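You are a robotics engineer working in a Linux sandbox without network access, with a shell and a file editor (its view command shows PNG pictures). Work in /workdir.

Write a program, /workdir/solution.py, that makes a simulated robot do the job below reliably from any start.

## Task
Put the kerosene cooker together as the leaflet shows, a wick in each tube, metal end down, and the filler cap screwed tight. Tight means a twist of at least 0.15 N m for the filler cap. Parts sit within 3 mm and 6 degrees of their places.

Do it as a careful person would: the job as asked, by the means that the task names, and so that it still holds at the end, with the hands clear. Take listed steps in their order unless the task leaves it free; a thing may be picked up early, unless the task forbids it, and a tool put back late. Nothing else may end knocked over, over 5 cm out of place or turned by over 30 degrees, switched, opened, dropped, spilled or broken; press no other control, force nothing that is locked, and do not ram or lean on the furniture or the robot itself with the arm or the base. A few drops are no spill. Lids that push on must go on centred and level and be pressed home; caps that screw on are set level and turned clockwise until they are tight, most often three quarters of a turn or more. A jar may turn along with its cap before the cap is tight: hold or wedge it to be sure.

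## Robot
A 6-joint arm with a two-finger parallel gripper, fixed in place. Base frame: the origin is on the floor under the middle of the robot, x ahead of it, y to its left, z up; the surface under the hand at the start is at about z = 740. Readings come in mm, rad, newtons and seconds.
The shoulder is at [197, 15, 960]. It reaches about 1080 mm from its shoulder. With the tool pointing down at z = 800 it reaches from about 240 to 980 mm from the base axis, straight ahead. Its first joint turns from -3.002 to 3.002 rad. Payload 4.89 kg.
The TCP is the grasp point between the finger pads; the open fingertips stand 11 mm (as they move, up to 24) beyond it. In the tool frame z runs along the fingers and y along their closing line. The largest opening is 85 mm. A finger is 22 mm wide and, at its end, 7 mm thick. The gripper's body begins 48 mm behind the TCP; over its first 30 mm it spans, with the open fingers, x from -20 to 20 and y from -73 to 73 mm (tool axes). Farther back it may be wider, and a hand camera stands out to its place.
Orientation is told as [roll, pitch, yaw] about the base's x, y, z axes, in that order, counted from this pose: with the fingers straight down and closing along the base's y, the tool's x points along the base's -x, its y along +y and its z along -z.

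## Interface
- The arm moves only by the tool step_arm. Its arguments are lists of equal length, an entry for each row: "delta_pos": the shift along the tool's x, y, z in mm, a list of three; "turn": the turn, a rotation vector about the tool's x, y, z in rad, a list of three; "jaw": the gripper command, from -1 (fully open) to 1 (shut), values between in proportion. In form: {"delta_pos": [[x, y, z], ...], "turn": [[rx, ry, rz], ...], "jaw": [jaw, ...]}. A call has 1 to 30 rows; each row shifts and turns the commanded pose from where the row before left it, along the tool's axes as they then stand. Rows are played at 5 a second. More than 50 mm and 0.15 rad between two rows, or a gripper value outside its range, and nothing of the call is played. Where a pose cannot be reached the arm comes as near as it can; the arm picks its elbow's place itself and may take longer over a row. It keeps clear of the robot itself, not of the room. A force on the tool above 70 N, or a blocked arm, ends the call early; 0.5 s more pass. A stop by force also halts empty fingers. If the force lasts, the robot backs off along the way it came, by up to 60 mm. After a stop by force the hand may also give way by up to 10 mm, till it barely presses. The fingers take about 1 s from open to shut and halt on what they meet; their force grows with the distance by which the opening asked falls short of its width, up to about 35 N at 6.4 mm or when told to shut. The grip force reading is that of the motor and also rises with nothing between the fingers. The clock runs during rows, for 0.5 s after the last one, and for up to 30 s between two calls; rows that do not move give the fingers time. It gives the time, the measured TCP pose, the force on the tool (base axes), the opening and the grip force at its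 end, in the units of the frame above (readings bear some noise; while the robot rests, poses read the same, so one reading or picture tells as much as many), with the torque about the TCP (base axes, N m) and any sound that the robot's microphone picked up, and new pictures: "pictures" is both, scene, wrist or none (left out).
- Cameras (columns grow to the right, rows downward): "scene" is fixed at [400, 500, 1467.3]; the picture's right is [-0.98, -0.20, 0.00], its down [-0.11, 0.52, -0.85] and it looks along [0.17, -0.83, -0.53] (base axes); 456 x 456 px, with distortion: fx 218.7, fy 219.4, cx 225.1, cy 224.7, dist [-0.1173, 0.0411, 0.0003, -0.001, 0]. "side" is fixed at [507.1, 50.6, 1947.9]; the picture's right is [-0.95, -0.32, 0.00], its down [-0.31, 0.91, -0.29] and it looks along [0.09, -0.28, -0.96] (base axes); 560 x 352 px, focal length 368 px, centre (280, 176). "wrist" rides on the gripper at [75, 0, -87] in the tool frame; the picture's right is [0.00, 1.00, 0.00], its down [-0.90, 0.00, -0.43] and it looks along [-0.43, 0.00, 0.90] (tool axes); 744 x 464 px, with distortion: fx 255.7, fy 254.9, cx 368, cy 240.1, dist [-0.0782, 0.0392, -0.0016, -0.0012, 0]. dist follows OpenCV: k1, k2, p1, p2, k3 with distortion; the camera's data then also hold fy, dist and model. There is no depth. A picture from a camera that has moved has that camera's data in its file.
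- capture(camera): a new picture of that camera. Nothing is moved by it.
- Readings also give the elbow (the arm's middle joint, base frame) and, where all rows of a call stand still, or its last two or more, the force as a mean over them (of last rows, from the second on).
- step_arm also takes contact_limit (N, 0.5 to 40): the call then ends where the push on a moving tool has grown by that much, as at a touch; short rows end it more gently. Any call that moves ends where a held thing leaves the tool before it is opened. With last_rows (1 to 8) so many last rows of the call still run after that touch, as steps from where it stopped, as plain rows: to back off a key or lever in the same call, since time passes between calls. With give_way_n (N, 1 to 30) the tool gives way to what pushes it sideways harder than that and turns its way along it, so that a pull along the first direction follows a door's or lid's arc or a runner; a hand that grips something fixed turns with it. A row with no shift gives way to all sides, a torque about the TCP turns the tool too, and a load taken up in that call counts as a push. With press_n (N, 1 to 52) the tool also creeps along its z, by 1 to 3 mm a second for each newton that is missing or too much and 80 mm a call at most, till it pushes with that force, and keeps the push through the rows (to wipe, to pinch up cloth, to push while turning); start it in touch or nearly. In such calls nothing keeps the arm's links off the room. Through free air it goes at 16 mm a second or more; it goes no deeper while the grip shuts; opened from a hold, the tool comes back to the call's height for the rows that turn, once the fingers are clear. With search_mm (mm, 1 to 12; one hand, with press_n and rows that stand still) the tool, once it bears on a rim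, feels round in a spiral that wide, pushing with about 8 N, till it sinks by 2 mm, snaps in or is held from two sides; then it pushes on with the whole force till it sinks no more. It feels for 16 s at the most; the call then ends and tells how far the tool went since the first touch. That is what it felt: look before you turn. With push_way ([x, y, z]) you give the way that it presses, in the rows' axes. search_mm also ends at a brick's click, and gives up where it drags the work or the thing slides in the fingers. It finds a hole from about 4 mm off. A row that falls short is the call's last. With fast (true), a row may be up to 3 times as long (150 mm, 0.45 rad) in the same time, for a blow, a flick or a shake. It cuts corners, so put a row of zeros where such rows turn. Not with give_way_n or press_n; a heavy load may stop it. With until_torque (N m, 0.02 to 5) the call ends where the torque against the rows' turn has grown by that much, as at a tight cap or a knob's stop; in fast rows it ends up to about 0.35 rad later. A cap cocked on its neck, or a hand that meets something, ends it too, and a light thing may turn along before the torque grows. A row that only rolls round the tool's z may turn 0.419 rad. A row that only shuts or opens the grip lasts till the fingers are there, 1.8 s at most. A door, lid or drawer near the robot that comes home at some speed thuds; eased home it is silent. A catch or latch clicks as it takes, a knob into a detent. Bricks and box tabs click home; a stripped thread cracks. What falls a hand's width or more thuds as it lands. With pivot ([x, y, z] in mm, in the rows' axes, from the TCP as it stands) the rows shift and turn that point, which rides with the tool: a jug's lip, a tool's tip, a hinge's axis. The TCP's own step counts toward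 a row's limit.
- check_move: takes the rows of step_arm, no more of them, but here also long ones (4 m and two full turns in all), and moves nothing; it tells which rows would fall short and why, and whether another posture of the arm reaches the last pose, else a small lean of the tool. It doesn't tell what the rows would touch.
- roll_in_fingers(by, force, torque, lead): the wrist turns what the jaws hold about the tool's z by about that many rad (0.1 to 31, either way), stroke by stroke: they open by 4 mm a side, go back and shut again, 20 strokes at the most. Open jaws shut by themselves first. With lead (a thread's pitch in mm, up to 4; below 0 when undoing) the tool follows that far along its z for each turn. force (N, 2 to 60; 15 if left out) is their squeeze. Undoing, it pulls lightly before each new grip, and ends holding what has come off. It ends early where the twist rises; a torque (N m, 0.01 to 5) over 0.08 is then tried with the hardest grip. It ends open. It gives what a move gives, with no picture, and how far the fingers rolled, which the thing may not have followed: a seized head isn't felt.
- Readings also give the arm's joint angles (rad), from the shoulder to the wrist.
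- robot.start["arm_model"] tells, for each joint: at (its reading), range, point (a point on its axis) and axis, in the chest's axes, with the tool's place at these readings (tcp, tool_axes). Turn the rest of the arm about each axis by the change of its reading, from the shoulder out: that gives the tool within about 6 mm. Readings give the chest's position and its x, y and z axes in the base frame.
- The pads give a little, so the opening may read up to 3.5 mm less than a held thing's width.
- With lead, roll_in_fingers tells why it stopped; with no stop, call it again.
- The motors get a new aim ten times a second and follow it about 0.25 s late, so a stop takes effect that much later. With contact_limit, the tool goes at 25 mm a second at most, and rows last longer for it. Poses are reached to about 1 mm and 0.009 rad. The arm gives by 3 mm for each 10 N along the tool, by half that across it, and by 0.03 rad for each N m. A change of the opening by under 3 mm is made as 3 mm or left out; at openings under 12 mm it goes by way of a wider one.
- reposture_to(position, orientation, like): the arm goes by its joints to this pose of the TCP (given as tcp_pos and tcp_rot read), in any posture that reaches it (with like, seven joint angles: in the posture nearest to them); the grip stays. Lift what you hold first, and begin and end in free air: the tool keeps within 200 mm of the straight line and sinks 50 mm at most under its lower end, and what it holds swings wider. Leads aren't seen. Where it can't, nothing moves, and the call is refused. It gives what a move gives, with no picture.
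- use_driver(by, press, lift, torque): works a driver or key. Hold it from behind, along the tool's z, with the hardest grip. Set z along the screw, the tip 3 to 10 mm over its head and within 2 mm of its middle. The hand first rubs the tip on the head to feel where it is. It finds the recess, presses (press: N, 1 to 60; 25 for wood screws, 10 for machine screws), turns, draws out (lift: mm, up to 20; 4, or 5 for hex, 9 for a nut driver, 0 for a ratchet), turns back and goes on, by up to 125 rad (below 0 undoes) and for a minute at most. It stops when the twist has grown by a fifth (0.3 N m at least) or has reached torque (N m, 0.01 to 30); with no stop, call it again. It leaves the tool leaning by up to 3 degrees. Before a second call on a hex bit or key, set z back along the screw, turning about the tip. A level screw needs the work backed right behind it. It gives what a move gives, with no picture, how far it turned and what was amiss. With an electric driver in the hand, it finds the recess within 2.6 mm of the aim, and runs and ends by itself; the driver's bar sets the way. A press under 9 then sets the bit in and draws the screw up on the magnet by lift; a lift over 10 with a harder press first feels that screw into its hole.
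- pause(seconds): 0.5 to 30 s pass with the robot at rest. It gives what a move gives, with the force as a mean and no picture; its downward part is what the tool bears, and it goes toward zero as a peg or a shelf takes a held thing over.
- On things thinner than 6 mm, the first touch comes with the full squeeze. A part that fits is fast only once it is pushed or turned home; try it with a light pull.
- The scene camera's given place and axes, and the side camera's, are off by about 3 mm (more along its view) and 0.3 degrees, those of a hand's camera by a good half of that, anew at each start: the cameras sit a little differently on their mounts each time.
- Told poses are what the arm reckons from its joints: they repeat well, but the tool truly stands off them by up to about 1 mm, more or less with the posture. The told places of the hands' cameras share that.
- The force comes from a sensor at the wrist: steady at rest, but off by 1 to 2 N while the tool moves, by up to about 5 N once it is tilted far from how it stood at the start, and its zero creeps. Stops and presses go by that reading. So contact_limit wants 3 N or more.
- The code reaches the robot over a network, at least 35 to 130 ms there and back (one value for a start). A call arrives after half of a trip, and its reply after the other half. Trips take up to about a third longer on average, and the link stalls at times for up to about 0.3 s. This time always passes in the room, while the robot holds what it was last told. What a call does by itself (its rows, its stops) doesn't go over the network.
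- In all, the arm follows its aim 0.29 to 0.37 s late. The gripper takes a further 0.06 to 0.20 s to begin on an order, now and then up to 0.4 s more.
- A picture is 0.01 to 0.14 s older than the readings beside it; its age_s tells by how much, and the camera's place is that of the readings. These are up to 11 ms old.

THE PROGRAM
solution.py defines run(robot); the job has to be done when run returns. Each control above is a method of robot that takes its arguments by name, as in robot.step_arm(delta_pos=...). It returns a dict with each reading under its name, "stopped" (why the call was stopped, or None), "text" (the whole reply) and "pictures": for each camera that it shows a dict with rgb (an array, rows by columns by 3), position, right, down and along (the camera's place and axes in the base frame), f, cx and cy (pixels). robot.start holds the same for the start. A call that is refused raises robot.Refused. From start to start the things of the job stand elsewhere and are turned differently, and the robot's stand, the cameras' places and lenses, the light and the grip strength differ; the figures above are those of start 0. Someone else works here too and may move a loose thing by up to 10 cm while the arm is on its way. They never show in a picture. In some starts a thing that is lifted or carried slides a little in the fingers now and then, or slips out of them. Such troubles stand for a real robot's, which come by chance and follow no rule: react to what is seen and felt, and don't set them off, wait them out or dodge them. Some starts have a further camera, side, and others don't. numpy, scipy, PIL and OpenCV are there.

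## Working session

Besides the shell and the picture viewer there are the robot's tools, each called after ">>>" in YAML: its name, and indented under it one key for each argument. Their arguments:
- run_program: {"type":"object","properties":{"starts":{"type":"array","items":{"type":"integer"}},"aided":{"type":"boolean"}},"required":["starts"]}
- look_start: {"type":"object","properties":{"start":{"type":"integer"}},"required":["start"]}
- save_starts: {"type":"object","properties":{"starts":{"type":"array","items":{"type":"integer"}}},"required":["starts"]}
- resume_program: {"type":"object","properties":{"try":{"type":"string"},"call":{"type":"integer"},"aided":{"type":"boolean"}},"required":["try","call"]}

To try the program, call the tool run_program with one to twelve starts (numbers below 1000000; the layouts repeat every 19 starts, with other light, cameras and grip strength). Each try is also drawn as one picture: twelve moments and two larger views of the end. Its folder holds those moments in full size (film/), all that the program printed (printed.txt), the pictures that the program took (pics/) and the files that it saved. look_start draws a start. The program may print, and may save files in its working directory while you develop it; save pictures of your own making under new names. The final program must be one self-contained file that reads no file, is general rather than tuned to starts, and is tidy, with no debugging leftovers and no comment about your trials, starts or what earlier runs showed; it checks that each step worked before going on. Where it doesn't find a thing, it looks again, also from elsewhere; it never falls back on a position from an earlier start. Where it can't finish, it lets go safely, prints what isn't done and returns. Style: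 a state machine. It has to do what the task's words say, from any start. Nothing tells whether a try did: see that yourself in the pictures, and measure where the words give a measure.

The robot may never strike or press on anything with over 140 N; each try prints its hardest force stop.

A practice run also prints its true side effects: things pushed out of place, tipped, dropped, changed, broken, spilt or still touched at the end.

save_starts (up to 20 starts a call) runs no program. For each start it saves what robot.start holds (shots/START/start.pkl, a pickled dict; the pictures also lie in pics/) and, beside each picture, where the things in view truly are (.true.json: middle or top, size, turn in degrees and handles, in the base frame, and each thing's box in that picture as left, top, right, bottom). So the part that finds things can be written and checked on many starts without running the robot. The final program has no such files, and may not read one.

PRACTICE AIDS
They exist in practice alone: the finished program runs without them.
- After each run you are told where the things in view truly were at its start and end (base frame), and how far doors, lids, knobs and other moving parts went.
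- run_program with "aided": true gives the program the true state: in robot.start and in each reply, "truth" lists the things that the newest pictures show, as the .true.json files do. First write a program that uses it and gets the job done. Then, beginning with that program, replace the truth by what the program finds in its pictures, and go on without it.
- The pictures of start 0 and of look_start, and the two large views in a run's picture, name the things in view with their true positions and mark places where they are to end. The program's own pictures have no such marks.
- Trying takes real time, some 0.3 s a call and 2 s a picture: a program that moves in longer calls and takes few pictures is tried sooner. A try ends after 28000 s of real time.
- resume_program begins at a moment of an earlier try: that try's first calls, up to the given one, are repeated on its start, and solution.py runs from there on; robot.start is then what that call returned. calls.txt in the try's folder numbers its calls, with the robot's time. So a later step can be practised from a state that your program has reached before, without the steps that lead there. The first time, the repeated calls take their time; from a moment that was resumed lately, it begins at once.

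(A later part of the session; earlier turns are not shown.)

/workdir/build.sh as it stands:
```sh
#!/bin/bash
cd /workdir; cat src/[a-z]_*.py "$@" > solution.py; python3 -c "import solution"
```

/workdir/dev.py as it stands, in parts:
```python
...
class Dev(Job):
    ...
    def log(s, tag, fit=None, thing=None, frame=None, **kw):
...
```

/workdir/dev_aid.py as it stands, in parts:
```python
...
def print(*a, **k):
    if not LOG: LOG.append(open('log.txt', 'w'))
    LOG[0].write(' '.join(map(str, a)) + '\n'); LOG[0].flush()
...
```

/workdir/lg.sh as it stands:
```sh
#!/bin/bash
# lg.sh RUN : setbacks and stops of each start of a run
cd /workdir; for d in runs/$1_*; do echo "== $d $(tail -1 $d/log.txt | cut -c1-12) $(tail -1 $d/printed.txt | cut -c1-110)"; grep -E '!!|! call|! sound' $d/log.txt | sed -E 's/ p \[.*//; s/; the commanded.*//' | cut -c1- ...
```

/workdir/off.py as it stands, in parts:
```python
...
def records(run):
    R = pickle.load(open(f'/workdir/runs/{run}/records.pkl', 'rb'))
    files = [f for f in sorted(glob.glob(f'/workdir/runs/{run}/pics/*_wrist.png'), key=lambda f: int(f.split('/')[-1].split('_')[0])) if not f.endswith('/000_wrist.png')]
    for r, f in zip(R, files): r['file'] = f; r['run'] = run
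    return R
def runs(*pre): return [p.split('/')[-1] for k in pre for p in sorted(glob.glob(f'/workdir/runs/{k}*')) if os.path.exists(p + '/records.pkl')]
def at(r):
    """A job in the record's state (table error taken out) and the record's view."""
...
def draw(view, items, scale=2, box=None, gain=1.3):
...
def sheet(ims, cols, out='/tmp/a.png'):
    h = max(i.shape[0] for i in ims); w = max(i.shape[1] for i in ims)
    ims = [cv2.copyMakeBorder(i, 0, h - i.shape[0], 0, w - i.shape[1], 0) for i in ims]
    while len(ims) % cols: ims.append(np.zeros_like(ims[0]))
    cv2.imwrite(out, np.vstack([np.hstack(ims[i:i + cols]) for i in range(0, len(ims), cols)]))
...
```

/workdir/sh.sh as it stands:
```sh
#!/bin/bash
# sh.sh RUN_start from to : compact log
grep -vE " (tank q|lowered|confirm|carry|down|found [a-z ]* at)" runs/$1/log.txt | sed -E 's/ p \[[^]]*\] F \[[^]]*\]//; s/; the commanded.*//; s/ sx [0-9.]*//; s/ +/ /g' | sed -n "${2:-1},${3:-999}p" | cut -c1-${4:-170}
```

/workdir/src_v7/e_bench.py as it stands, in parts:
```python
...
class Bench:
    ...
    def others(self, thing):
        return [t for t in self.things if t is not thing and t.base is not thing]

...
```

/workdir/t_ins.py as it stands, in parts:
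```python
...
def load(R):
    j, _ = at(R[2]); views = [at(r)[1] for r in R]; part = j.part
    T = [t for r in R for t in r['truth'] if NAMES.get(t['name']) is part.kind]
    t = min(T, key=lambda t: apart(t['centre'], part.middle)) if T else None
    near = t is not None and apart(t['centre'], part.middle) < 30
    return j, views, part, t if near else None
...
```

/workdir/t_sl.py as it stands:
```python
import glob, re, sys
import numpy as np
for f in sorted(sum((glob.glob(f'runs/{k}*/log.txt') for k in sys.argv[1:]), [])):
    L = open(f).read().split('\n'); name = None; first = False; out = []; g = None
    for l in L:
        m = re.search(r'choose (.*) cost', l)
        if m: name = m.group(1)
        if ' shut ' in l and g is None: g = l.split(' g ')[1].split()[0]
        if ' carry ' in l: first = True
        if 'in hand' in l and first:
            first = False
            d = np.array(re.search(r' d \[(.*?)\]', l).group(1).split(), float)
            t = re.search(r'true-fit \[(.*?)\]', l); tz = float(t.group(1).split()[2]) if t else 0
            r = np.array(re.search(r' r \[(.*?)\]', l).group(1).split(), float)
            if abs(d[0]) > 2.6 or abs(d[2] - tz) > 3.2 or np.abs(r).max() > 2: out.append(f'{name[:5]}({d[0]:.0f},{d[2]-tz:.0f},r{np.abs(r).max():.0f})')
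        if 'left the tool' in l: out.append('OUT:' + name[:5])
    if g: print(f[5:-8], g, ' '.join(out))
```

>>> run_program:
  starts: [155,160,161,162,163,164,165,166]
  aided: true

```text
start 155: the program ran to its end; ended at 852 s after 389 calls; force stops 0; side effects: none; picture: runs/028_start155/film.png
truly, at the start (base frame, mm): stove tank middle [679.0, -218.0, 791.0], turned -137.0 degrees; stove wick middle [683.0, 41.0, 777.0], turned -144.0 degrees; stove wick middle [655.0, 21.0, 777.0], turned -144.0 degrees; stove wick middle [627.0, 1.0, 777.0], turned -144.0 degrees; stove wick middle [600.0, -18.0, 777.0], turned -144.0 degrees; stove wick middle [572.0, -38.0, 777.0], turned -144.0 degrees; stove wick middle [544.0, -58.0, 777.0], turned -144.0 degrees; inner burner sleeve middle [609.0, -421.0, 782.0], turned 33.0 degrees; outer burner sleeve middle [433.0, -298.0, 780.0], turned -139.0 degrees; heat shield middle [258.0, -437.0, 785.0], turned -135.0 degrees; stove leg middle [867.0, 216.0, 828.0], turned -147.0 degrees; stove leg middle [830.0, 191.0, 828.0], turned -147.0 degrees; stove leg middle [792.0, 166.0, 828.0], turned -147.0 degrees; top ring middle [945.0, 28.0, 749.0], turned 48.0 degrees; pot grate middle [452.0, -555.0, 754.0], turned -6.0 degrees; fuel strainer middle [551.0, -386.0, 754.0], turned 146.0 degrees
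truly, at the end (base frame, mm): stove tank middle [679.0, -218.0, 791.0], turned -137.0 degrees; stove wick middle [670.0, -184.0, 826.0], turned 154.0 degrees; stove wick middle [653.0, -243.0, 826.0], turned 153.0 degrees; inner burner sleeve middle [679.0, -219.0, 877.0], turned 53.0 degrees; outer burner sleeve middle [679.0, -217.0, 875.0], turned -124.0 degrees; heat shield middle [679.0, -218.0, 880.0], turned -82.0 degrees; stove leg middle [581.0, -241.0, 875.0], turned -157.0 degrees; stove leg middle [707.0, -122.0, 875.0], turned 105.0 degrees; stove leg middle [748.0, -291.0, 875.0], turned -176.0 degrees; top ring middle [680.0, -217.0, 949.0], turned -17.0 degrees; pot grate middle [679.0, -217.0, 951.0], turned 88.0 degrees; filler cap middle [611.0, -147.0, 839.0], turned 87.0 degrees; wick holder middle [613.0, -9.0, 753.0], turned -144.0 degrees; leaflet middle [1020.0, -372.0, 873.0], turned -137.0 degrees
The cooker is put together and its filler cap is tight.

start 160: the program ran to its end; ended at 844 s after 398 calls; force stops 0; side effects: none; picture: runs/028_start160/film.png
truly, at the start (base frame, mm): stove tank middle [839.0, -223.0, 791.0], turned 148.0 degrees; stove wick middle [805.0, 67.0, 777.0], turned -129.0 degrees; stove wick middle [718.0, -38.0, 777.0], turned -129.0 degrees; stove wick middle [697.0, -64.0, 777.0], turned -129.0 degrees; inner burner sleeve middle [614.0, -304.0, 782.0], turned -39.0 degrees; outer burner sleeve middle [514.0, -354.0, 780.0], turned -45.0 degrees; heat shield middle [411.0, -461.0, 785.0], turned -115.0 degrees; stove leg middle [950.0, 181.0, 828.0], turned -136.0 degrees; stove leg middle [918.0, 150.0, 828.0], turned -136.0 degrees; stove leg middle [886.0, 119.0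, 828.0], turned -136.0 degrees; top ring middle [1077.0, 12.0, 749.0], turned 166.0 degrees; pot grate middle [612.0, -626.0, 754.0], turned -4.0 degrees; fuel strainer middle [661.0, -118.0, 754.0], turned -44.0 degrees; filler cap middle [625.0, -177.0, 748.0], turned -43.0 degrees
truly, at the end (base frame, mm): stove tank middle [839.0, -223.0, 791.0], turned 148.0 degrees; stove wick middle [808.0, -204.0, 826.0], turned -62.0 degrees; stove wick middle [838.0, -259.0, 826.0], turned -162.0 degrees; inner burner sleeve middle [839.0, -224.0, 877.0], turned -41.0 degrees; outer burner sleeve middle [839.0, -224.0, 875.0], turned -18.0 degrees; heat shield middle [840.0, -223.0, 880.0], turned -77.0 degrees; stove leg middle [792.0, -136.0, 875.0], turned 178.0 degrees; stove leg middle [786.0, -308.0, 875.0], turned -122.0 degrees; stove leg middle [939.0, -227.0, 875.0], turned -151.0 degrees; top ring middle [838.0, -223.0, 949.0], turned 148.0 degrees; pot grate middle [839.0, -224.0, 952.0], turned 103.0 degrees; fuel strainer middle [891.0, -140.0, 828.0], turned -76.0 degrees; filler cap middle [891.0, -140.0, 839.0], turned -9.0 degrees; wick holder middle [751.0, 2.0, 753.0], turned -129.0 degrees; leaflet middle [1175.0, -324.0, 873.0], turned -143.0 degrees
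The cooker is put together and its filler cap is tight.

start 161: the program ran to its end; ended at 826 s after 376 calls; force stops 0; side effects: none; picture: runs/028_start161/film.png
truly, at the start (base frame, mm): stove tank middle [669.0, -283.0, 791.0], turned -132.0 degrees; stove wick middle [688.0, 12.0, 777.0], turned -136.0 degrees; stove wick middle [664.0, -11.0, 777.0], turned -136.0 degrees; stove wick middle [640.0, -35.0, 777.0], turned -136.0 degrees; stove wick middle [616.0, -59.0, 777.0], turned -136.0 degrees; stove wick middle [591.0, -83.0, 777.0], turned -136.0 degrees; stove wick middle [567.0, -107.0, 777.0], turned -136.0 degrees; inner burner sleeve middle [521.0, -489.0, 782.0], turned -51.0 degrees; outer burner sleeve middle [378.0, -383.0, 780.0], turned -163.0 degrees; heat shield middle [246.0, -523.0, 785.0], turned -18.0 degrees; stove leg middle [822.0, 148.0, 828.0], turned -130.0 degrees; stove leg middle [793.0, 114.0, 828.0], turned -130.0 degrees; stove leg middle [764.0, 79.0, 828.0], turned -130.0 degrees; top ring middle [912.0, -103.0, 749.0], turned -36.0 degrees; pot grate middle [605.0, -662.0, 754.0], turned 38.0 degrees; fuel strainer middle [482.0, -348.0, 754.0], turned -145.0 degrees
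truly, at the end (base frame, mm): stove tank middle [669.0, -283.0, 791.0], turned -132.0 degrees; stove wick middle [634.0, -276.0, 826.0], turned 138.0 degrees; stove wick middle [658.0, -249.0, 826.0], turned 158.0 degrees; stove wick middle [645.0, -310.0, 826.0], turned 158.0 degrees; inner burner sleeve middle [669.0, -283.0, 877.0], turned -22.0 degrees; outer burner sleeve middle [669.0, -283.0, 875.0], turned -135.0 degrees; heat shield middle [670.0, -283.0, 880.0], turned 29.0 degrees; stove leg middle [574.0, -314.0, 875.0], turned -122.0 degrees; stove leg middle [690.0, -185.0, 875.0], turned 118.0 degrees; stove leg middle [743.0, -350.0, 875.0], turned -172.0 degrees; top ring middle [670.0, -284.0, 949.0], turned -12.0 degrees; pot grate middle [669.0, -283.0, 951.0], turned 93.0 degrees; filler cap middle [596.0, -217.0, 839.0], turned -169.0 degrees; wick holder middle [628.0, -47.0, 753.0], turned -136.0 degrees; leaflet middle [1080.0, -313.0, 873.0], turned -139.0 degrees
The cooker is put together and its filler cap is tight.

start 162: the program ran to its end; ended at 1378 s after 587 calls; force stops 0; side effects: none; picture: runs/028_start162/film.png
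truly, at the start (base frame, mm): stove tank middle [767.0, -388.0, 791.0], turned -129.0 degrees; inner burner sleeve middle [637.0, -551.0, 782.0], turned -125.0 degrees; outer burner sleeve middle [438.0, -462.0, 780.0], turned -11.0 degrees; heat shield middle [324.0, -574.0, 785.0], turned -42.0 degrees; stove leg middle [899.0, 70.0, 828.0], turned -129.0 degrees; stove leg middle [870.0, 35.0, 828.0], turned -129.0 degrees; stove leg middle [842.0, 0.0, 828.0], turned -129.0 degrees; top ring middle [998.0, -126.0, 749.0], turned -44.0 degrees; pot grate middle [518.0, -684.0, 754.0], turned -102.0 degrees; fuel strainer middle [560.0, -420.0, 754.0], turned -138.0 degrees; filler cap middle [659.0, -224.0, 748.0], turned 70.0 degrees
truly, at the end (base frame, mm): stove tank middle [767.0, -388.0, 791.0], turned -129.0 degrees; stove wick middle [732.0, -383.0, 826.0], turned 70.0 degrees; stove wick middle [755.0, -355.0, 826.0], turned 161.0 degrees; stove wick middle [745.0, -417.0, 826.0], turned 160.0 degrees; inner burner sleeve middle [768.0, -388.0, 877.0], turned -138.0 degrees; outer burner sleeve middle [768.0, -388.0, 875.0], turned 10.0 degrees; heat shield middle [767.0, -389.0, 880.0], turned -2.0 degrees; stove leg middle [673.0, -424.0, 875.0], turned -120.0 degrees; stove leg middle [783.0, -289.0, 875.0], turned 116.0 degrees; stove leg middle [845.0, -452.0, 875.0], turned 171.0 degrees; top ring middle [767.0, -387.0, 949.0], turned -130.0 degrees; pot grate middle [766.0, -388.0, 952.0], turned 5.0 degrees; fuel strainer middle [691.0, -326.0, 828.0], turned -153.0 degrees; filler cap middle [691.0, -327.0, 839.0], turned 75.0 degrees; leaflet middle [1097.0, -531.0, 873.0], turned -134.0 degrees; wick holder middle [741.0, -100.0,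 753.0], turned -139.0 degrees
The cooker is put together and its filler cap is tight.

start 163: the program ran to its end; ended at 890 s after 406 calls; force stops 0; side effects: none; picture: runs/028_start163/film.png
truly, at the start (base frame, mm): stove tank middle [733.0, -176.0, 791.0], turned 124.0 degrees; inner burner sleeve middle [684.0, -451.0, 782.0], turned -157.0 degrees; outer burner sleeve middle [434.0, -274.0, 780.0], turned -7.0 degrees; heat shield middle [334.0, -455.0, 785.0], turned -163.0 degrees; stove leg middle [925.0, 276.0, 828.0], turned -134.0 degrees; stove leg middle [893.0, 244.0, 828.0], turned -134.0 degrees; stove leg middle [862.0, 212.0, 828.0], turned -134.0 degrees; top ring middle [965.0, 31.0, 749.0], turned -66.0 degrees; pot grate middle [551.0, -588.0, 754.0], turned 11.0 degrees; fuel strainer middle [509.0, -150.0, 754.0], turned -47.0 degrees; filler cap middle [517.0, -393.0, 748.0], turned -84.0 degrees
truly, at the end (base frame, mm): stove tank middle [733.0, -175.0, 791.0], turned 124.0 degrees; stove wick middle [698.0, -178.0, 826.0], turned 124.0 degrees; stove wick middle [714.0, -146.0, 826.0], turned 174.0 degrees; stove wick middle [718.0, -207.0, 826.0], turned 175.0 degrees; inner burner sleeve middle [734.0, -175.0, 877.0], turned -132.0 degrees; outer burner sleeve middle [734.0, -175.0, 875.0], turned 29.0 degrees; heat shield middle [734.0, -176.0, 880.0], turned -118.0 degrees; stove leg middle [651.0, -232.0, 875.0], turned -126.0 degrees; stove leg middle [726.0, -75.0, 875.0], turned 134.0 degrees; stove leg middle [824.0, -218.0, 875.0], turned 145.0 degrees; top ring middle [734.0, -175.0, 949.0], turned -116.0 degrees; pot grate middle [734.0, -175.0, 951.0], turned 79.0 degrees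; fuel strainer middle [814.0, -120.0, 828.0], turned -38.0 degrees; filler cap middle [814.0, -120.0, 839.0], turned -121.0 degrees; leaflet middle [1031.0, -310.0, 873.0], turned -140.0 degrees; wick holder middle [742.0, 108.0, 753.0], turned -136.0 degrees
The cooker is put together and its filler cap is tight.

start 164: the program ran to its end; ended at 859 s after 380 calls; force stops 0; side effects: none; picture: runs/028_start164/film.png
truly, at the start (base frame, mm): stove tank middle [753.0, -292.0, 791.0], turned 137.0 degrees; stove wick middle [755.0, -5.0, 777.0], turned -130.0 degrees; stove wick middle [734.0, -31.0, 777.0], turned -130.0 degrees; stove wick middle [712.0, -57.0, 777.0], turned -130.0 degrees; stove wick middle [690.0, -83.0, 777.0], turned -130.0 degrees; stove wick middle [668.0, -109.0, 777.0], turned -130.0 degrees; stove wick middle [646.0, -135.0, 777.0], turned -130.0 degrees; inner burner sleeve middle [704.0, -512.0, 782.0], turned -163.0 degrees; outer burner sleeve middle [561.0, -407.0, 780.0], turned -137.0 degrees; heat shield middle [373.0, -459.0, 785.0], turned 97.0 degrees; stove leg middle [975.0, 209.0, 828.0], turned -138.0 degrees; stove leg middle [941.0, 179.0, 828.0], turned -138.0 degrees; stove leg middle [908.0, 149.0, 828.0], turned -138.0 degrees; top ring middle [970.0, -60.0, 749.0], turned -131.0 degrees; pot grate middle [498.0, -655.0, 754.0], turned -61.0 degrees; fuel strainer middle [579.0, -202.0, 754.0], turned -133.0 degrees
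truly, at the end (base frame, mm): stove tank middle [753.0, -292.0, 791.0], turned 137.0 degrees; stove wick middle [726.0, -268.0, 826.0], turned -73.0 degrees; stove wick middle [719.0, -303.0, 826.0], turned 147.0 degrees; stove wick middle [745.0, -327.0, 826.0], turned -173.0 degrees; inner burner sleeve middle [753.0, -293.0, 877.0], turned -147.0 degrees; outer burner sleeve middle [752.0, -293.0, 875.0], turned -120.0 degrees; heat shield middle [752.0, -293.0, 880.0], turned 135.0 degrees; stove leg middle [725.0, -196.0, 875.0], turned 164.0 degrees; stove leg middle [684.0, -365.0, 875.0], turned -132.0 degrees; stove leg middle [850.0, -316.0, 875.0], turned 156.0 degrees; top ring middle [753.0, -292.0, 949.0], turned -104.0 degrees; pot grate middle [752.0, -292.0, 951.0], turned 1.0 degrees; fuel strainer middle [820.0, -221.0, 828.0], turned -117.0 degrees; filler cap middle [820.0, -221.0, 839.0], turned -83.0 degrees; wick holder middle [701.0, -70.0, 753.0], turned -130.0 degrees; leaflet middle [1146.0, -355.0, 873.0], turned -135.0 degrees
The cooker is put together and its filler cap is tight.

start 165: the program ran to its end; ended at 835 s after 386 calls; force stops 0; side effects: none; picture: runs/028_start165/film.png
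truly, at the start (base frame, mm): stove tank middle [804.0, -291.0, 791.0], turned -130.0 degrees; stove wick middle [857.0, 32.0, 777.0], turned -134.0 degrees; stove wick middle [809.0, -16.0, 777.0], turned -134.0 degrees; stove wick middle [785.0, -40.0, 777.0], turned -134.0 degrees; stove wick middle [762.0, -65.0, 777.0], turned -134.0 degrees; stove wick middle [738.0, -89.0, 777.0], turned -134.0 degrees; inner burner sleeve middle [835.0, -580.0, 782.0], turned 98.0 degrees; outer burner sleeve middle [543.0, -392.0, 780.0], turned -120.0 degrees; heat shield middle [412.0, -525.0, 785.0], turned -135.0 degrees; stove leg middle [1018.0, 128.0, 828.0], turned -137.0 degrees; stove leg middle [985.0, 97.0, 828.0], turned -137.0 degrees; stove leg middle [952.0, 67.0, 828.0], turned -137.0 degrees; top ring middle [1050.0, -112.0, 749.0], turned -54.0 degrees; pot grate middle [665.0, -687.0, 754.0], turned -102.0 degrees; fuel strainer middle [705.0, -136.0, 754.0], turned -119.0 degrees; filler cap middle [606.0, -203.0, 748.0], turned 27.0 degrees
truly, at the end (base frame, mm): stove tank middle [732.0, -335.0, 791.0], turned -129.0 degrees; stove wick middle [720.0, -301.0, 826.0], turned 138.0 degrees; stove wick middle [745.0, -368.0, 826.0], turned -149.0 degrees; inner burner sleeve middle [732.0, -336.0, 877.0], turned 104.0 degrees; outer burner sleeve middle [731.0, -336.0, 875.0], turned -98.0 degrees; heat shield middle [732.0, -334.0, 880.0], turned -105.0 degrees; stove leg middle [638.0, -371.0, 875.0], turned -152.0 degrees; stove leg middle [748.0, -236.0, 875.0], turned 134.0 degrees; stove leg middle [809.0, -399.0, 875.0], turned 83.0 degrees; top ring middle [731.0, -336.0, 949.0], turned -9.0 degrees; pot grate middle [731.0, -336.0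, 952.0], turned 6.0 degrees; fuel strainer middle [656.0, -273.0, 828.0], turned -60.0 degrees; filler cap middle [656.0, -273.0, 839.0], turned 5.0 degrees
The cooker is put together and its filler cap is tight.

start 166: the program ran to its end; ended at 826 s after 382 calls; force stops 0; side effects: none; picture: runs/028_start166/film.png
truly, at the start (base frame, mm): stove tank middle [694.0, -201.0, 791.0], turned -133.0 degrees; stove wick middle [774.0, 147.0, 777.0], turned -138.0 degrees; stove wick middle [749.0, 124.0, 777.0], turned -138.0 degrees; stove wick middle [724.0, 102.0, 777.0], turned -138.0 degrees; stove wick middle [699.0, 79.0, 777.0], turned -138.0 degrees; stove wick middle [673.0, 56.0, 777.0], turned -138.0 degrees; stove wick middle [648.0, 33.0, 777.0], turned -138.0 degrees; inner burner sleeve middle [553.0, -389.0, 782.0], turned 44.0 degrees; outer burner sleeve middle [454.0, -342.0, 780.0], turned -141.0 degrees; heat shield middle [354.0, -464.0, 785.0], turned -146.0 degrees; stove leg middle [881.0, 251.0, 828.0], turned -139.0 degrees; stove leg middle [847.0, 221.0, 828.0], turned -139.0 degrees; stove leg middle [813.0, 192.0, 828.0], turned -139.0 degrees; top ring middle [946.0, 26.0, 749.0], turned -118.0 degrees; pot grate middle [672.0, -571.0, 754.0], turned -1.0 degrees; fuel strainer middle [577.0, -75.0, 754.0], turned 125.0 degrees
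truly, at the end (base frame, mm): stove tank middle [694.0, -201.0, 791.0], turned -133.0 degrees; stove wick middle [659.0, -193.0, 826.0], turned 67.0 degrees; stove wick middle [684.0, -167.0, 826.0], turned 167.0 degrees; stove wick middle [669.0, -227.0, 826.0], turned 167.0 degrees; inner burner sleeve middle [694.0, -201.0, 877.0], turned 61.0 degrees; outer burner sleeve middle [694.0, -200.0, 875.0], turned -115.0 degrees; heat shield middle [694.0, -202.0, 880.0], turned -98.0 degrees; stove leg middle [598.0, -230.0, 875.0], turned -153.0 degrees; stove leg middle [716.0, -104.0, 875.0], turned 117.0 degrees; stove leg middle [767.0, -269.0, 875.0], turned -174.0 degrees; top ring middle [694.0, -201.0, 949.0], turned -133.0 degrees; pot grate middle [694.0, -201.0, 951.0], turned 92.0 degrees; fuel strainer middle [623.0, -134.0, 828.0], turned 135.0 degrees; filler cap middle [622.0, -134.0, 839.0], turned -130.0 degrees; wick holder middle [711.0, 90.0, 753.0], turned -138.0 degrees
The cooker is put together and its filler cap is tight.
```

```bash
cd /workdir && ./lg.sh 028 14; python3 t_sl.py 028 | cut -c1-170 | head -30
```

```text
== runs/028_start155  388  850.4  The cooker is put together and its filler cap is tight.
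 222  505.6 !! the outer sleeve was not where it was seen
== runs/028_start160  397  842.4  The cooker is put together and its filler cap is tight.
 268  578.1 !! the heat shield did not go in
 278  596.1 !! the top ring is hard to reach
== runs/028_start161  375  824.5  The cooker is put together and its filler cap is tight.
== runs/028_start162  586 1376.3  The cooker is put together and its filler cap is tight.
  50  122.1 !! the filler cap was not where it was seen
   ! call 238 step_arm stopped in row 9: the held thing left the tool
   ! sound 238 thud
 238  557.3 !! the inner sleeve slipped out
 298  736.4 !! the inner sleeve has fallen over
 306  761.8 !! the fingers missed the inner sleeve
 321  806.4 !! the inner sleeve has fallen over
 350  885.2 !! the inner sleeve has fallen over
 539 1276.6 !! the grate was not where it was seen
   ! call 555 step_arm stopped in row 9: the held thing left the tool
   ! sound 555 thud
 555 1316.2 !! the grate slipped out
== runs/028_start163  405  888.0  The cooker is put together and its filler cap is tight.
   ! call 349 step_arm stopped in row 8: the held thing left the tool
 349  778.8 !! the top ring slipped out
== runs/028_start164  379  857.0  The cooker is put together and its filler cap is tight.
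   ! call 241 step_arm stopped in row 4: the held thing left the tool
 241  565.6 !! the heat shield slipped out
== runs/028_start165  385  833.4  The cooker is put together and its filler cap is tight.
  37  102.4 !! the tank was not where it was seen
 307  676.3 !! the leg did not go in
   ! call 316 step_arm stopped in row 3: it sank and bears again, or is held from two sides
== runs/028_start166  381  823.7  The cooker is put together and its filler cap is tight.
028_start155 29.4 leg(2,15,r0)
028_start160 37.1 
028_start161 33.3 heat (0,7,r1)
028_start162 24.4 OUT:inner OUT:grate grate(-0,5,r1)
028_start163 34.4 OUT:top r
028_start164 39.6 OUT:heat 
028_start165 29.3 outer(1,3,r1)
028_start166 33.9 
```

```bash
cd /workdir && ./sh.sh 028_start160 260 277 190; echo; ./sh.sh 028_start165 298 320 190; echo; ./sh.sh 028_start162 236 372 170 | grep -v "^ *[0-9]* *[0-9.]* tank"
```

```text
(no output)
```

```bash
cd /workdir && cat sh.sh; cat > sh.sh <<'EOF'
#!/bin/bash
# sh.sh RUN_start from to [width] : log lines between two call numbers
cd /workdir; d=$(ls -d runs/${1/_start/_}* runs/$1* runs/${1/_/_start} 2>/dev/null | head -1)
awk -v a=$2 -v b=$3 '{n=($1=="!")?$3:$1} n>=a && n<=b' $d/log.txt | cut -c1-${4:-170}
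EOF
./sh.sh 028_start160 260 277 190; echo; ./sh.sh 028_start165 298 320 190; echo; ./sh.sh 028_start162 236 372 170 | grep -v "^ *[0-9]* *[0-9.]* tank"
```

```text
#!/bin/bash
# sh.sh RUN_start from to : compact log
grep -vE " (tank q|lowered|confirm|carry|down|found [a-z ]* at)" runs/$1/log.txt | sed -E 's/ p \[[^]]*\] F \[[^]]*\]//; s/; the commanded.*//; s/ sx [0-9.]*//; s/ +/ /g' | sed -n "${2:-1},${3:-999}p" | cut -c1-${4:-170}
 262  565.9 in hand q 0.88 n 190 sx 1.0 d [ 0.5  1.8 -0. ] r [-0.4 -0.2  0.1] | true-fit [ 1.2 -1.4 -0.1] tilt 0 (0.4) z [932.0, 1023.0]
 262  565.9 tank q 0.54 n 452 sx 0.1 d [-0.4  0.4  0. ] r [0.  0.  0.2] | true-fit [ 0.7 -0.7 -0.5] tilt 0 (0.0) z [740.0, 843.0]
 265  568.9 in hand q 0.82 n 191 sx 1.0 d [-0.1 -0.1 -0.4] r [ 0. -0. -0.] | true-fit [ 0.8 -0.7 -0.4] tilt 0 (0.2) z [923.0, 1014.0]
 265  568.9 tank q 0.58 n 452 sx 0.1 d [ 0.  -0.2  0. ] r [ 0.  -0.   0.1] | true-fit [ 0.7 -0.5 -0.5] tilt 0 (0.0) z [740.0, 843.0]
 267  578.1 lowered p [ 861.3 -165.8  933. ] F [-0.5 -0.4 -0.3] w 3.5 g 33.1 off [-0.2 -0.3  3.8]
 268  578.1 in hand q 0.69 n 134 sx 1.0 d [ 2.   3.3 -2.4] r [-0.9  1.1  0.1] | true-fit [ 1.2 -4.3 -3.2] tilt 0 (1.3) z [838.0, 928.0]
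 268  578.1 tank q 0.49 n 440 sx 0.1 d [ 0.1 -1.1 -0. ] r [0.  0.  0.3] | true-fit [ 0.5  0.6 -0.5] tilt 0 (0.0) z [740.0, 843.0]
 268  578.1 confirm p [ 861.3 -165.8  933. ] F [-0.5 -0.4 -0.3] w 3.5 g 33.1 off [-2.7  4.   6.2] tilt 1.25
 268  578.1 !! the heat shield did not go in p [ 861.3 -165.8  933. ] F [-0.5 -0.4 -0.3] w 3.5 g 33.1
 270  582.0 in hand q 0.85 n 192 sx 1.0 d [-1.7 -3.   2.9] r [ 0.8 -1.  -0.1] | true-fit [ 1.3 -1.2 -0.2] tilt 0 (0.2) z [928.0, 1019.0]
 270  582.0 tank q 0.54 n 444 sx 0.1 d [-0.1  1.5  0. ] r [ 0.  -0.  -0.3] | true-fit [ 0.7 -1.  -0.5] tilt 0 (0.0) z [740.0, 843.0]
 272  583.9 in hand q 0.84 n 192 sx 1.0 d [-0.2 -0.3 -0.3] r [-0. -0. -0.] | true-fit [ 0.6 -0.9 -0.2] tilt 0 (0.2) z [923.0, 1013.0]
 272  583.9 tank q 0.56 n 451 sx 0.1 d [-0.1 -0.3  0. ] r [ 0. -0. -0.] | true-fit [ 0.7 -0.7 -0.5] tilt 0 (0.0) z [740.0, 843.0]
 274  593.1 lowered p [ 862.2 -165.   930.1] F [-0.7  0.2 -1.4] w 3.5 g 33.8 off [0.8 0.4 1.1]
 275  593.1 in hand q 0.73 n 102 sx 1.1 d [-0.1 -3.1  2.7] r [ 1.2  0.1 -0. ] | true-fit [1.5 1.3 1.6] tilt 0 (1.3) z [835.0, 925.0]
 275  593.1 tank q 0.45 n 477 sx 0.1 d [ 0.  -0.8 -0. ] r [ 0.  -0.   0.3] | true-fit [ 0.7  0.2 -0.5] tilt 0 (0.0) z [740.0, 843.0]
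 275  593.1 confirm p [ 862.2 -165.   930.1] F [-0.7  0.2 -1.4] w 3.5 g 33.8 off [ 0.7 -2.  -1.6] tilt 1.32

 298  661.5 in hand q 0.60 n 168 sx 0.4 d [ 0.7  0.5 -0.3] r [-0.6  0.6  0.2] | true-fit [ 0.5 -0.9  0.3] tilt 0 (1.0) z [964.0, 1120.0]
 298  661.5 tank q 0.55 n 618 sx 0.1 d [0.4 1.2 0. ] r [0.  0.  0.2] | true-fit [ 1.2 -0.6 -0.5] tilt 0 (0.0) z [740.0, 843.0]
 301  669.8 in hand q 0.53 n 164 sx 0.4 d [-0.1 -0.  -0.5] r [0.1 0.2 0.1] | true-fit [-0.2 -0.2 -0.1] tilt 1 (0.5) z [820.0, 976.0]
 301  669.8 tank q 0.48 n 256 sx 0.1 d [-0.1 -1.  -0. ] r [ 0.   0.  -0.1] | true-fit [ 1.2  0.4 -0.5] tilt 0 (0.0) z [740.0, 843.0]
 305  675.0 lowered p [ 744.3 -229.4  947.4] F [ 0.2 -0.9  0.4] w 14.1 g 28.6 off [ 0.2 -1.5 18.5]
 306  676.3 lowered p [ 744.3 -229.3  947.4] F [ 0.3 -0.9  0.9] w 14.1 g 28.6 off [ 0.4 -1.5 18.5]
 307  676.3 in hand q 0.55 n 162 sx 0.4 d [ 0.   0.2 -0. ] r [-0.  -0.1  0.1] | true-fit [ 0.7 -1.  -0.3] tilt 1 (0.2) z [815.0, 971.0]
 307  676.3 tank q 0.55 n 246 sx 0.1 d [ 0.2  0.5 -0. ] r [0.  0.  0.2] | true-fit [ 1.1 -0.1 -0.5] tilt 0 (0.0) z [740.0, 843.0]
 307  676.3 confirm p [ 744.3 -229.3  947.4] F [ 0.3 -0.9  0.9] w 14.1 g 28.6 off [ 0.9 -1.3 18.6] tilt 0.2
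 307  676.3 !! the leg did not go in p [ 744.3 -229.3  947.4] F [ 0.3 -0.9  0.9] w 14.1 g 28.6
 309  678.2 in hand q 0.49 n 166 sx 0.5 d [ 0.7 -0.4 -0.4] r [ 0.1  0.3 -0. ] | true-fit [ 0.8 -1.2 -0.6] tilt 1 (0.2) z [828.0, 984.0]
 309  678.2 tank q 0.56 n 266 sx 0.1 d [-0.2  0.   0. ] r [-0.  0. -0.] | true-fit [ 1.2 -0.1 -0.5] tilt 0 (0.0) z [740.0, 843.0]
 312  681.1 in hand q 0.51 n 169 sx 0.4 d [ 0.4  0.2 -0.1] r [-0.1  0.  -0. ] | true-fit [ 0.8 -1.3 -0.4] tilt 1 (0.2) z [818.0, 975.0]
 312  681.1 tank q 0.53 n 255 sx 0.1 d [ 0.2 -0.4 -0. ] r [-0.   0.  -0.1] | true-fit [ 1.1  0.3 -0.5] tilt 0 (0.0) z [740.0, 843.0]
 314  685.0 lowered p [ 745.7 -230.4  947.2] F [ 0.8 -0.7  1.5] w 14.1 g 29.0 off [ 1.5 -0.3 18.7]
 315  686.3 lowered p [ 745.6 -230.3  947.2] F [ 0.5 -1.   1.7] w 14.1 g 28.5 off [ 1.4 -0.4 18.7]
   ! call 316 step_arm stopped in row 3: it sank and bears again, or is held from two sides; the commanded pose is now the measured o
 316  700.5 searched p [ 747.6 -225.2  929. ] F [ 0.1 -0.4  1. ] w 13.7 g 28.4 off [-5.2  1.3  0.4] text stopped in row 3: it sank and bears again, or is held from two sides; the commanded p
 317  700.5 in hand q 0.51 n 165 sx 0.4 d [-3.7  0.   0.8] r [ 0.  -1.5  0.1] | true-fit [ 0.9 -0.4 -0.3] tilt 2 (1.0) z [797.0, 954.0]
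 317  700.5 tank q 0.51 n 208 sx 0.2 d [-0.3 -0.1  0. ] r [ 0.  -0.  -0.2] | true-fit [ 1.4  0.4 -0.5] tilt 0 (0.0) z [740.0, 843.0]
 317  700.5 confirm p [ 747.6 -225.2  929. ] F [ 0.1 -0.4  1. ] w 13.7 g 28.4 off [-1.6  1.4  0.6] tilt 0.98
 320  705.2 tank q 0.55 n 776 sx 0.1 d [0.  0.2 0. ] r [0.  0.  0.1] | true-fit [ 1.3  0.2 -0.5] tilt 0 (0.0) z [740.0, 843.0]
 320  705.2 check q 0.68 n 193 sx 0.5 d [-1.1  0.6  0.3] r [0.2 0.5 0. ] | true-fit [ 1.8  0.2 -0.1] tilt 0 (0.5) z [797.0, 953.0]
 320  705.2 choose leg cost 54.33 lean 0.5 roll -0.05

 236  553.1 shut p [ 638.8 -551.4  817.6] F [ 0.1 -0.1  0.8] w 55.4 g 24.0
 237  554.6 carry cost 0.0 roll 0.01
   ! call 238 step_arm stopped in row 9: the held thing left the tool; the commanded pose is now the measured one
   ! sound 238 thud
 238  557.3 !! the inner sleeve slipped out p [ 690.  -487.1 1007.9] F [0.  0.  0.6] w 6.8 g 1.1
 245  571.9 found leads likeness [0.1 0.1 0.1 0. ] tilts [90.  0. 90.  0.]
 254  604.6 inspect q 0.32 n 326 sx 0.1 d [ 3.4  6.  -0. ] r [-0.   0.   0.1] | true-fit [-509.6  -39.4    0. ] tilt 90 (90.0) z [737.0, 799.0]
 263  634.6 inspect q 0.14 n 360 sx 0.2 d [ 19.5 -16.6  80.2] r [   0. -180.    0.] | true-fit [-518.   -40.9  -12.1] tilt 90 (180.0) z [737.0, 799.0]
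 273  668.8 inspect q 0.13 n 363 sx 0.2 d [ 51.8 -25.6  -0. ] r [ 0. -0. 91.] | true-fit [-191.8   -9.8    0. ] tilt 90 (90.0) z [737.0, 799.0]
 289  696.5 found leads likeness [0.1 0.1 0.1 0.1 0. ] tilts [ 90.   0.  90.   0. 180.]
 298  736.4 inspect q 0.47 n 385 sx 0.1 d [-80.    4.9  -0. ] r [ -0.    0.  178.3] | true-fit [-0.3  1.7 -0. ] tilt 90 (90.0) z [737.0, 799.0]
 298  736.4 found inner sleeve at [ 380.3 -631.7  768. ]
 298  736.4 !! the inner sleeve has fallen over p [ 420.  -634.5  870.9] F [ 0.1 -0.3  1. ] w 76.7 g 0.0
 298  736.4 choose turn lean -0.79 tilts [90.  0.] rest [ 535.1 -325.   740. ]
 301  748.2 locate q 0.41 n 146 sx 0.1 d [ 0.2  0.7 -0. ] r [-0.  -0.   0.2] | true-fit [-0.5  0.9 -0. ] tilt 90 (90.0) z [737.0, 799.0]
 303  752.6 down p [ 443.7 -634.9  774.8] F [-0.3 -1.5  0.3] w 76.7 g 0.1 err [-0.2  0.6 -0.7]
 304  758.5 shut p [ 444.4 -635.1  776.4] F [ 0.  -1.3  5.3] w 64.1 g 23.8
 306  761.8 !! the fingers missed the inner sleeve p [ 475.4 -636.7  806.1] F [-0.6 -1.5  0.1] w 76.3 g 0.0
 312  776.7 found leads likeness [0.2 0.1 0.  0. ] tilts [90. 90.  0.  0.]
 321  806.4 inspect q 0.47 n 391 sx 0.1 d [-79.6   8.7  -0. ] r [   0.    -0.  -179.7] | true-fit [ 0.4  1.5 -0. ] tilt 90 (90.0) z [740.0, 796.0]
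 321  806.4 found inner sleeve at [ 379.7 -626.2  768. ]
 321  806.4 !! the inner sleeve has fallen over p [ 419.2 -629.8  869.7] F [ 0.5 -0.9  0.7] w 76.3 g 0.0
 321  806.4 choose turn lean -0.33 tilts [90. 90.] rest [ 506.8 -296.6  768. ]
 324  820.9 locate q 0.40 n 102 sx 0.1 d [ 0.2  1.1 -0. ] r [-0.  -0.  -0.9] | true-fit [ 0.2  1.  -0. ] tilt 90 (90.0) z [740.0, 796.0]
 329  828.5 down p [ 423.3 -627.9  777.3] F [ 0.3 -1.1  1.6] w 76.3 g 0.0 err [-0.5 -0.4 -0.3]
 330  830.8 shut p [ 423.4 -627.5  777.3] F [ 0.6 -1.   1.3] w 55.4 g 23.5
 334  844.2 in hand q 0.65 n 71 sx 0.2 d [ 0.3 -0.9 -0.1] r [-0.1 -0.1 -0.4] | true-fit [-0.7 -1.   0. ] tilt 90 (89.8) z [765.0, 823.0]
 339  852.1 set down p [ 539.1 -325.4  776.8] F [-0.6 -1.1  1.6] w 55.4 g 22.7 by [ -0.8  -0.1 -26.1]
 350  885.2 inspect q 0.59 n 381 sx 0.1 d [ 1.3  1.9 -0. ] r [-0.  -0.  -0.2] | true-fit [-0.3  0.2 -0. ] tilt 90 (90.0) z [736.0, 800.0]
 350  885.2 found inner sleeve at [ 508.1 -294.7  768. ]
 350  885.2 !! the inner sleeve has fallen over p [ 534.5 -324.9  840.9] F [ 0.1 -0.7  0.9] w 76.7 g 0.0
 350  885.2 choose turn lean -0.79 tilts [90.  0.] rest [ 535.1 -325.   740. ]
 353  898.9 locate q 0.64 n 151 sx 0.1 d [ 0.2  0.4 -0. ] r [-0.  -0.  -0.2] | true-fit [-0.5 -0.1 -0. ] tilt 90 (90.0) z [736.0, 800.0]
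 355  903.2 down p [ 552.4 -339.9  774. ] F [-0.1 -1.6 -0.2] w 76.7 g 0.0 err [-0.6 -0.3 -1.5]
 356  905.4 shut p [ 552.9 -339.5  774.2] F [-0.3 -1.6 -0.5] w 55.1 g 23.4
 360  919.4 in hand q 0.87 n 28 sx 0.8 d [ 0.9 -0.4 -0.2] r [-0.2  0.5 -0. ] | true-fit [ 0.5 -1.4  0.3] tilt 0 (0.7) z [763.0, 848.0]
 362  923.7 set down p [ 531.2 -320.4  805.2] F [1.4 0.7 2.9] w 55.1 g 23.2 by [ -0.1   0.1 -24.7]
```

```bash
cd /workdir && cat > t_wk.py <<'EOF'
from off import *
seen = {}
for run in runs('014', '021', '027', '028', '011', '013', '015'):
    R = pickle.load(open(f'/workdir/runs/{run}/records.pkl', 'rb'))
    lay = int(run.split('start')[1]) % 19
    for r in R[:14]:
        for t in r.get('truth', []):
            if t['name'] == 'stove wick': seen.setdefault(lay, {})[tuple(np.round(np.array(t['centre'][:2]) / 10))] = t['tilt']
print({k: (len(v), max(v.values())) for k, v in sorted(seen.items())})
EOF
python3 t_wk.py; grep -h rolled runs/028_*/log.txt | sed -E 's/ p \[.*rolled/ rolled/' | cut -c1-220 | head -12; grep -n "roll" runs/028_start161/calls.txt | cut -c1-300
```

```text
{0: (6, 0), 1: (6, 0), 2: (6, 0), 3: (6, 0), 4: (6, 0), 5: (6, 0), 6: (7, 0), 7: (6, 0), 8: (6, 0), 9: (6, 0), 10: (6, 0), 11: (6, 0), 12: (6, 0), 13: (6, 0), 14: (6, 0), 15: (6, 0), 16: (6, 0), 17: (6, 0), 18: (6, 0)}
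  75  224.7 rolled rolled 12.89 text the twist at the wrist rose to the torque asked for
  75  213.8 rolled rolled 13.36 text the twist at the wrist rose to the torque asked for
  67  211.4 rolled rolled 12.86 text the twist at the wrist rose to the torque asked for
  93  276.4 rolled rolled 12.75 text the twist at the wrist rose to the torque asked for
  77  225.9 rolled rolled 13.75 text the twist at the wrist rose to the torque asked for
  74  220.2 rolled rolled 12.77 text the twist at the wrist rose to the torque asked for
  78  232.6 rolled rolled 12.75 text the twist at the wrist rose to the torque asked for
  77  221.9 rolled rolled 13.12 text the twist at the wrist rose to the torque asked for
67:67 211.4 s roll_in_fingers
```

```bash
cd /workdir && cat > t_fl.py <<'EOF'
from off import *
R = records('028_start162')
ims = []
for n0, n1 in ((239, 245), (246, 254)):
    for r in R:
        if n0 <= r['n'] <= n1:
            j, v = at(r)
            ims.append(draw(v, [(j.part, j.part.pose, j.bench.others(j.part))] if n0 > 240 else [], 0.85))
sheet(ims, 3)
EOF
python3 t_fl.py
```

```text
(no output)
```

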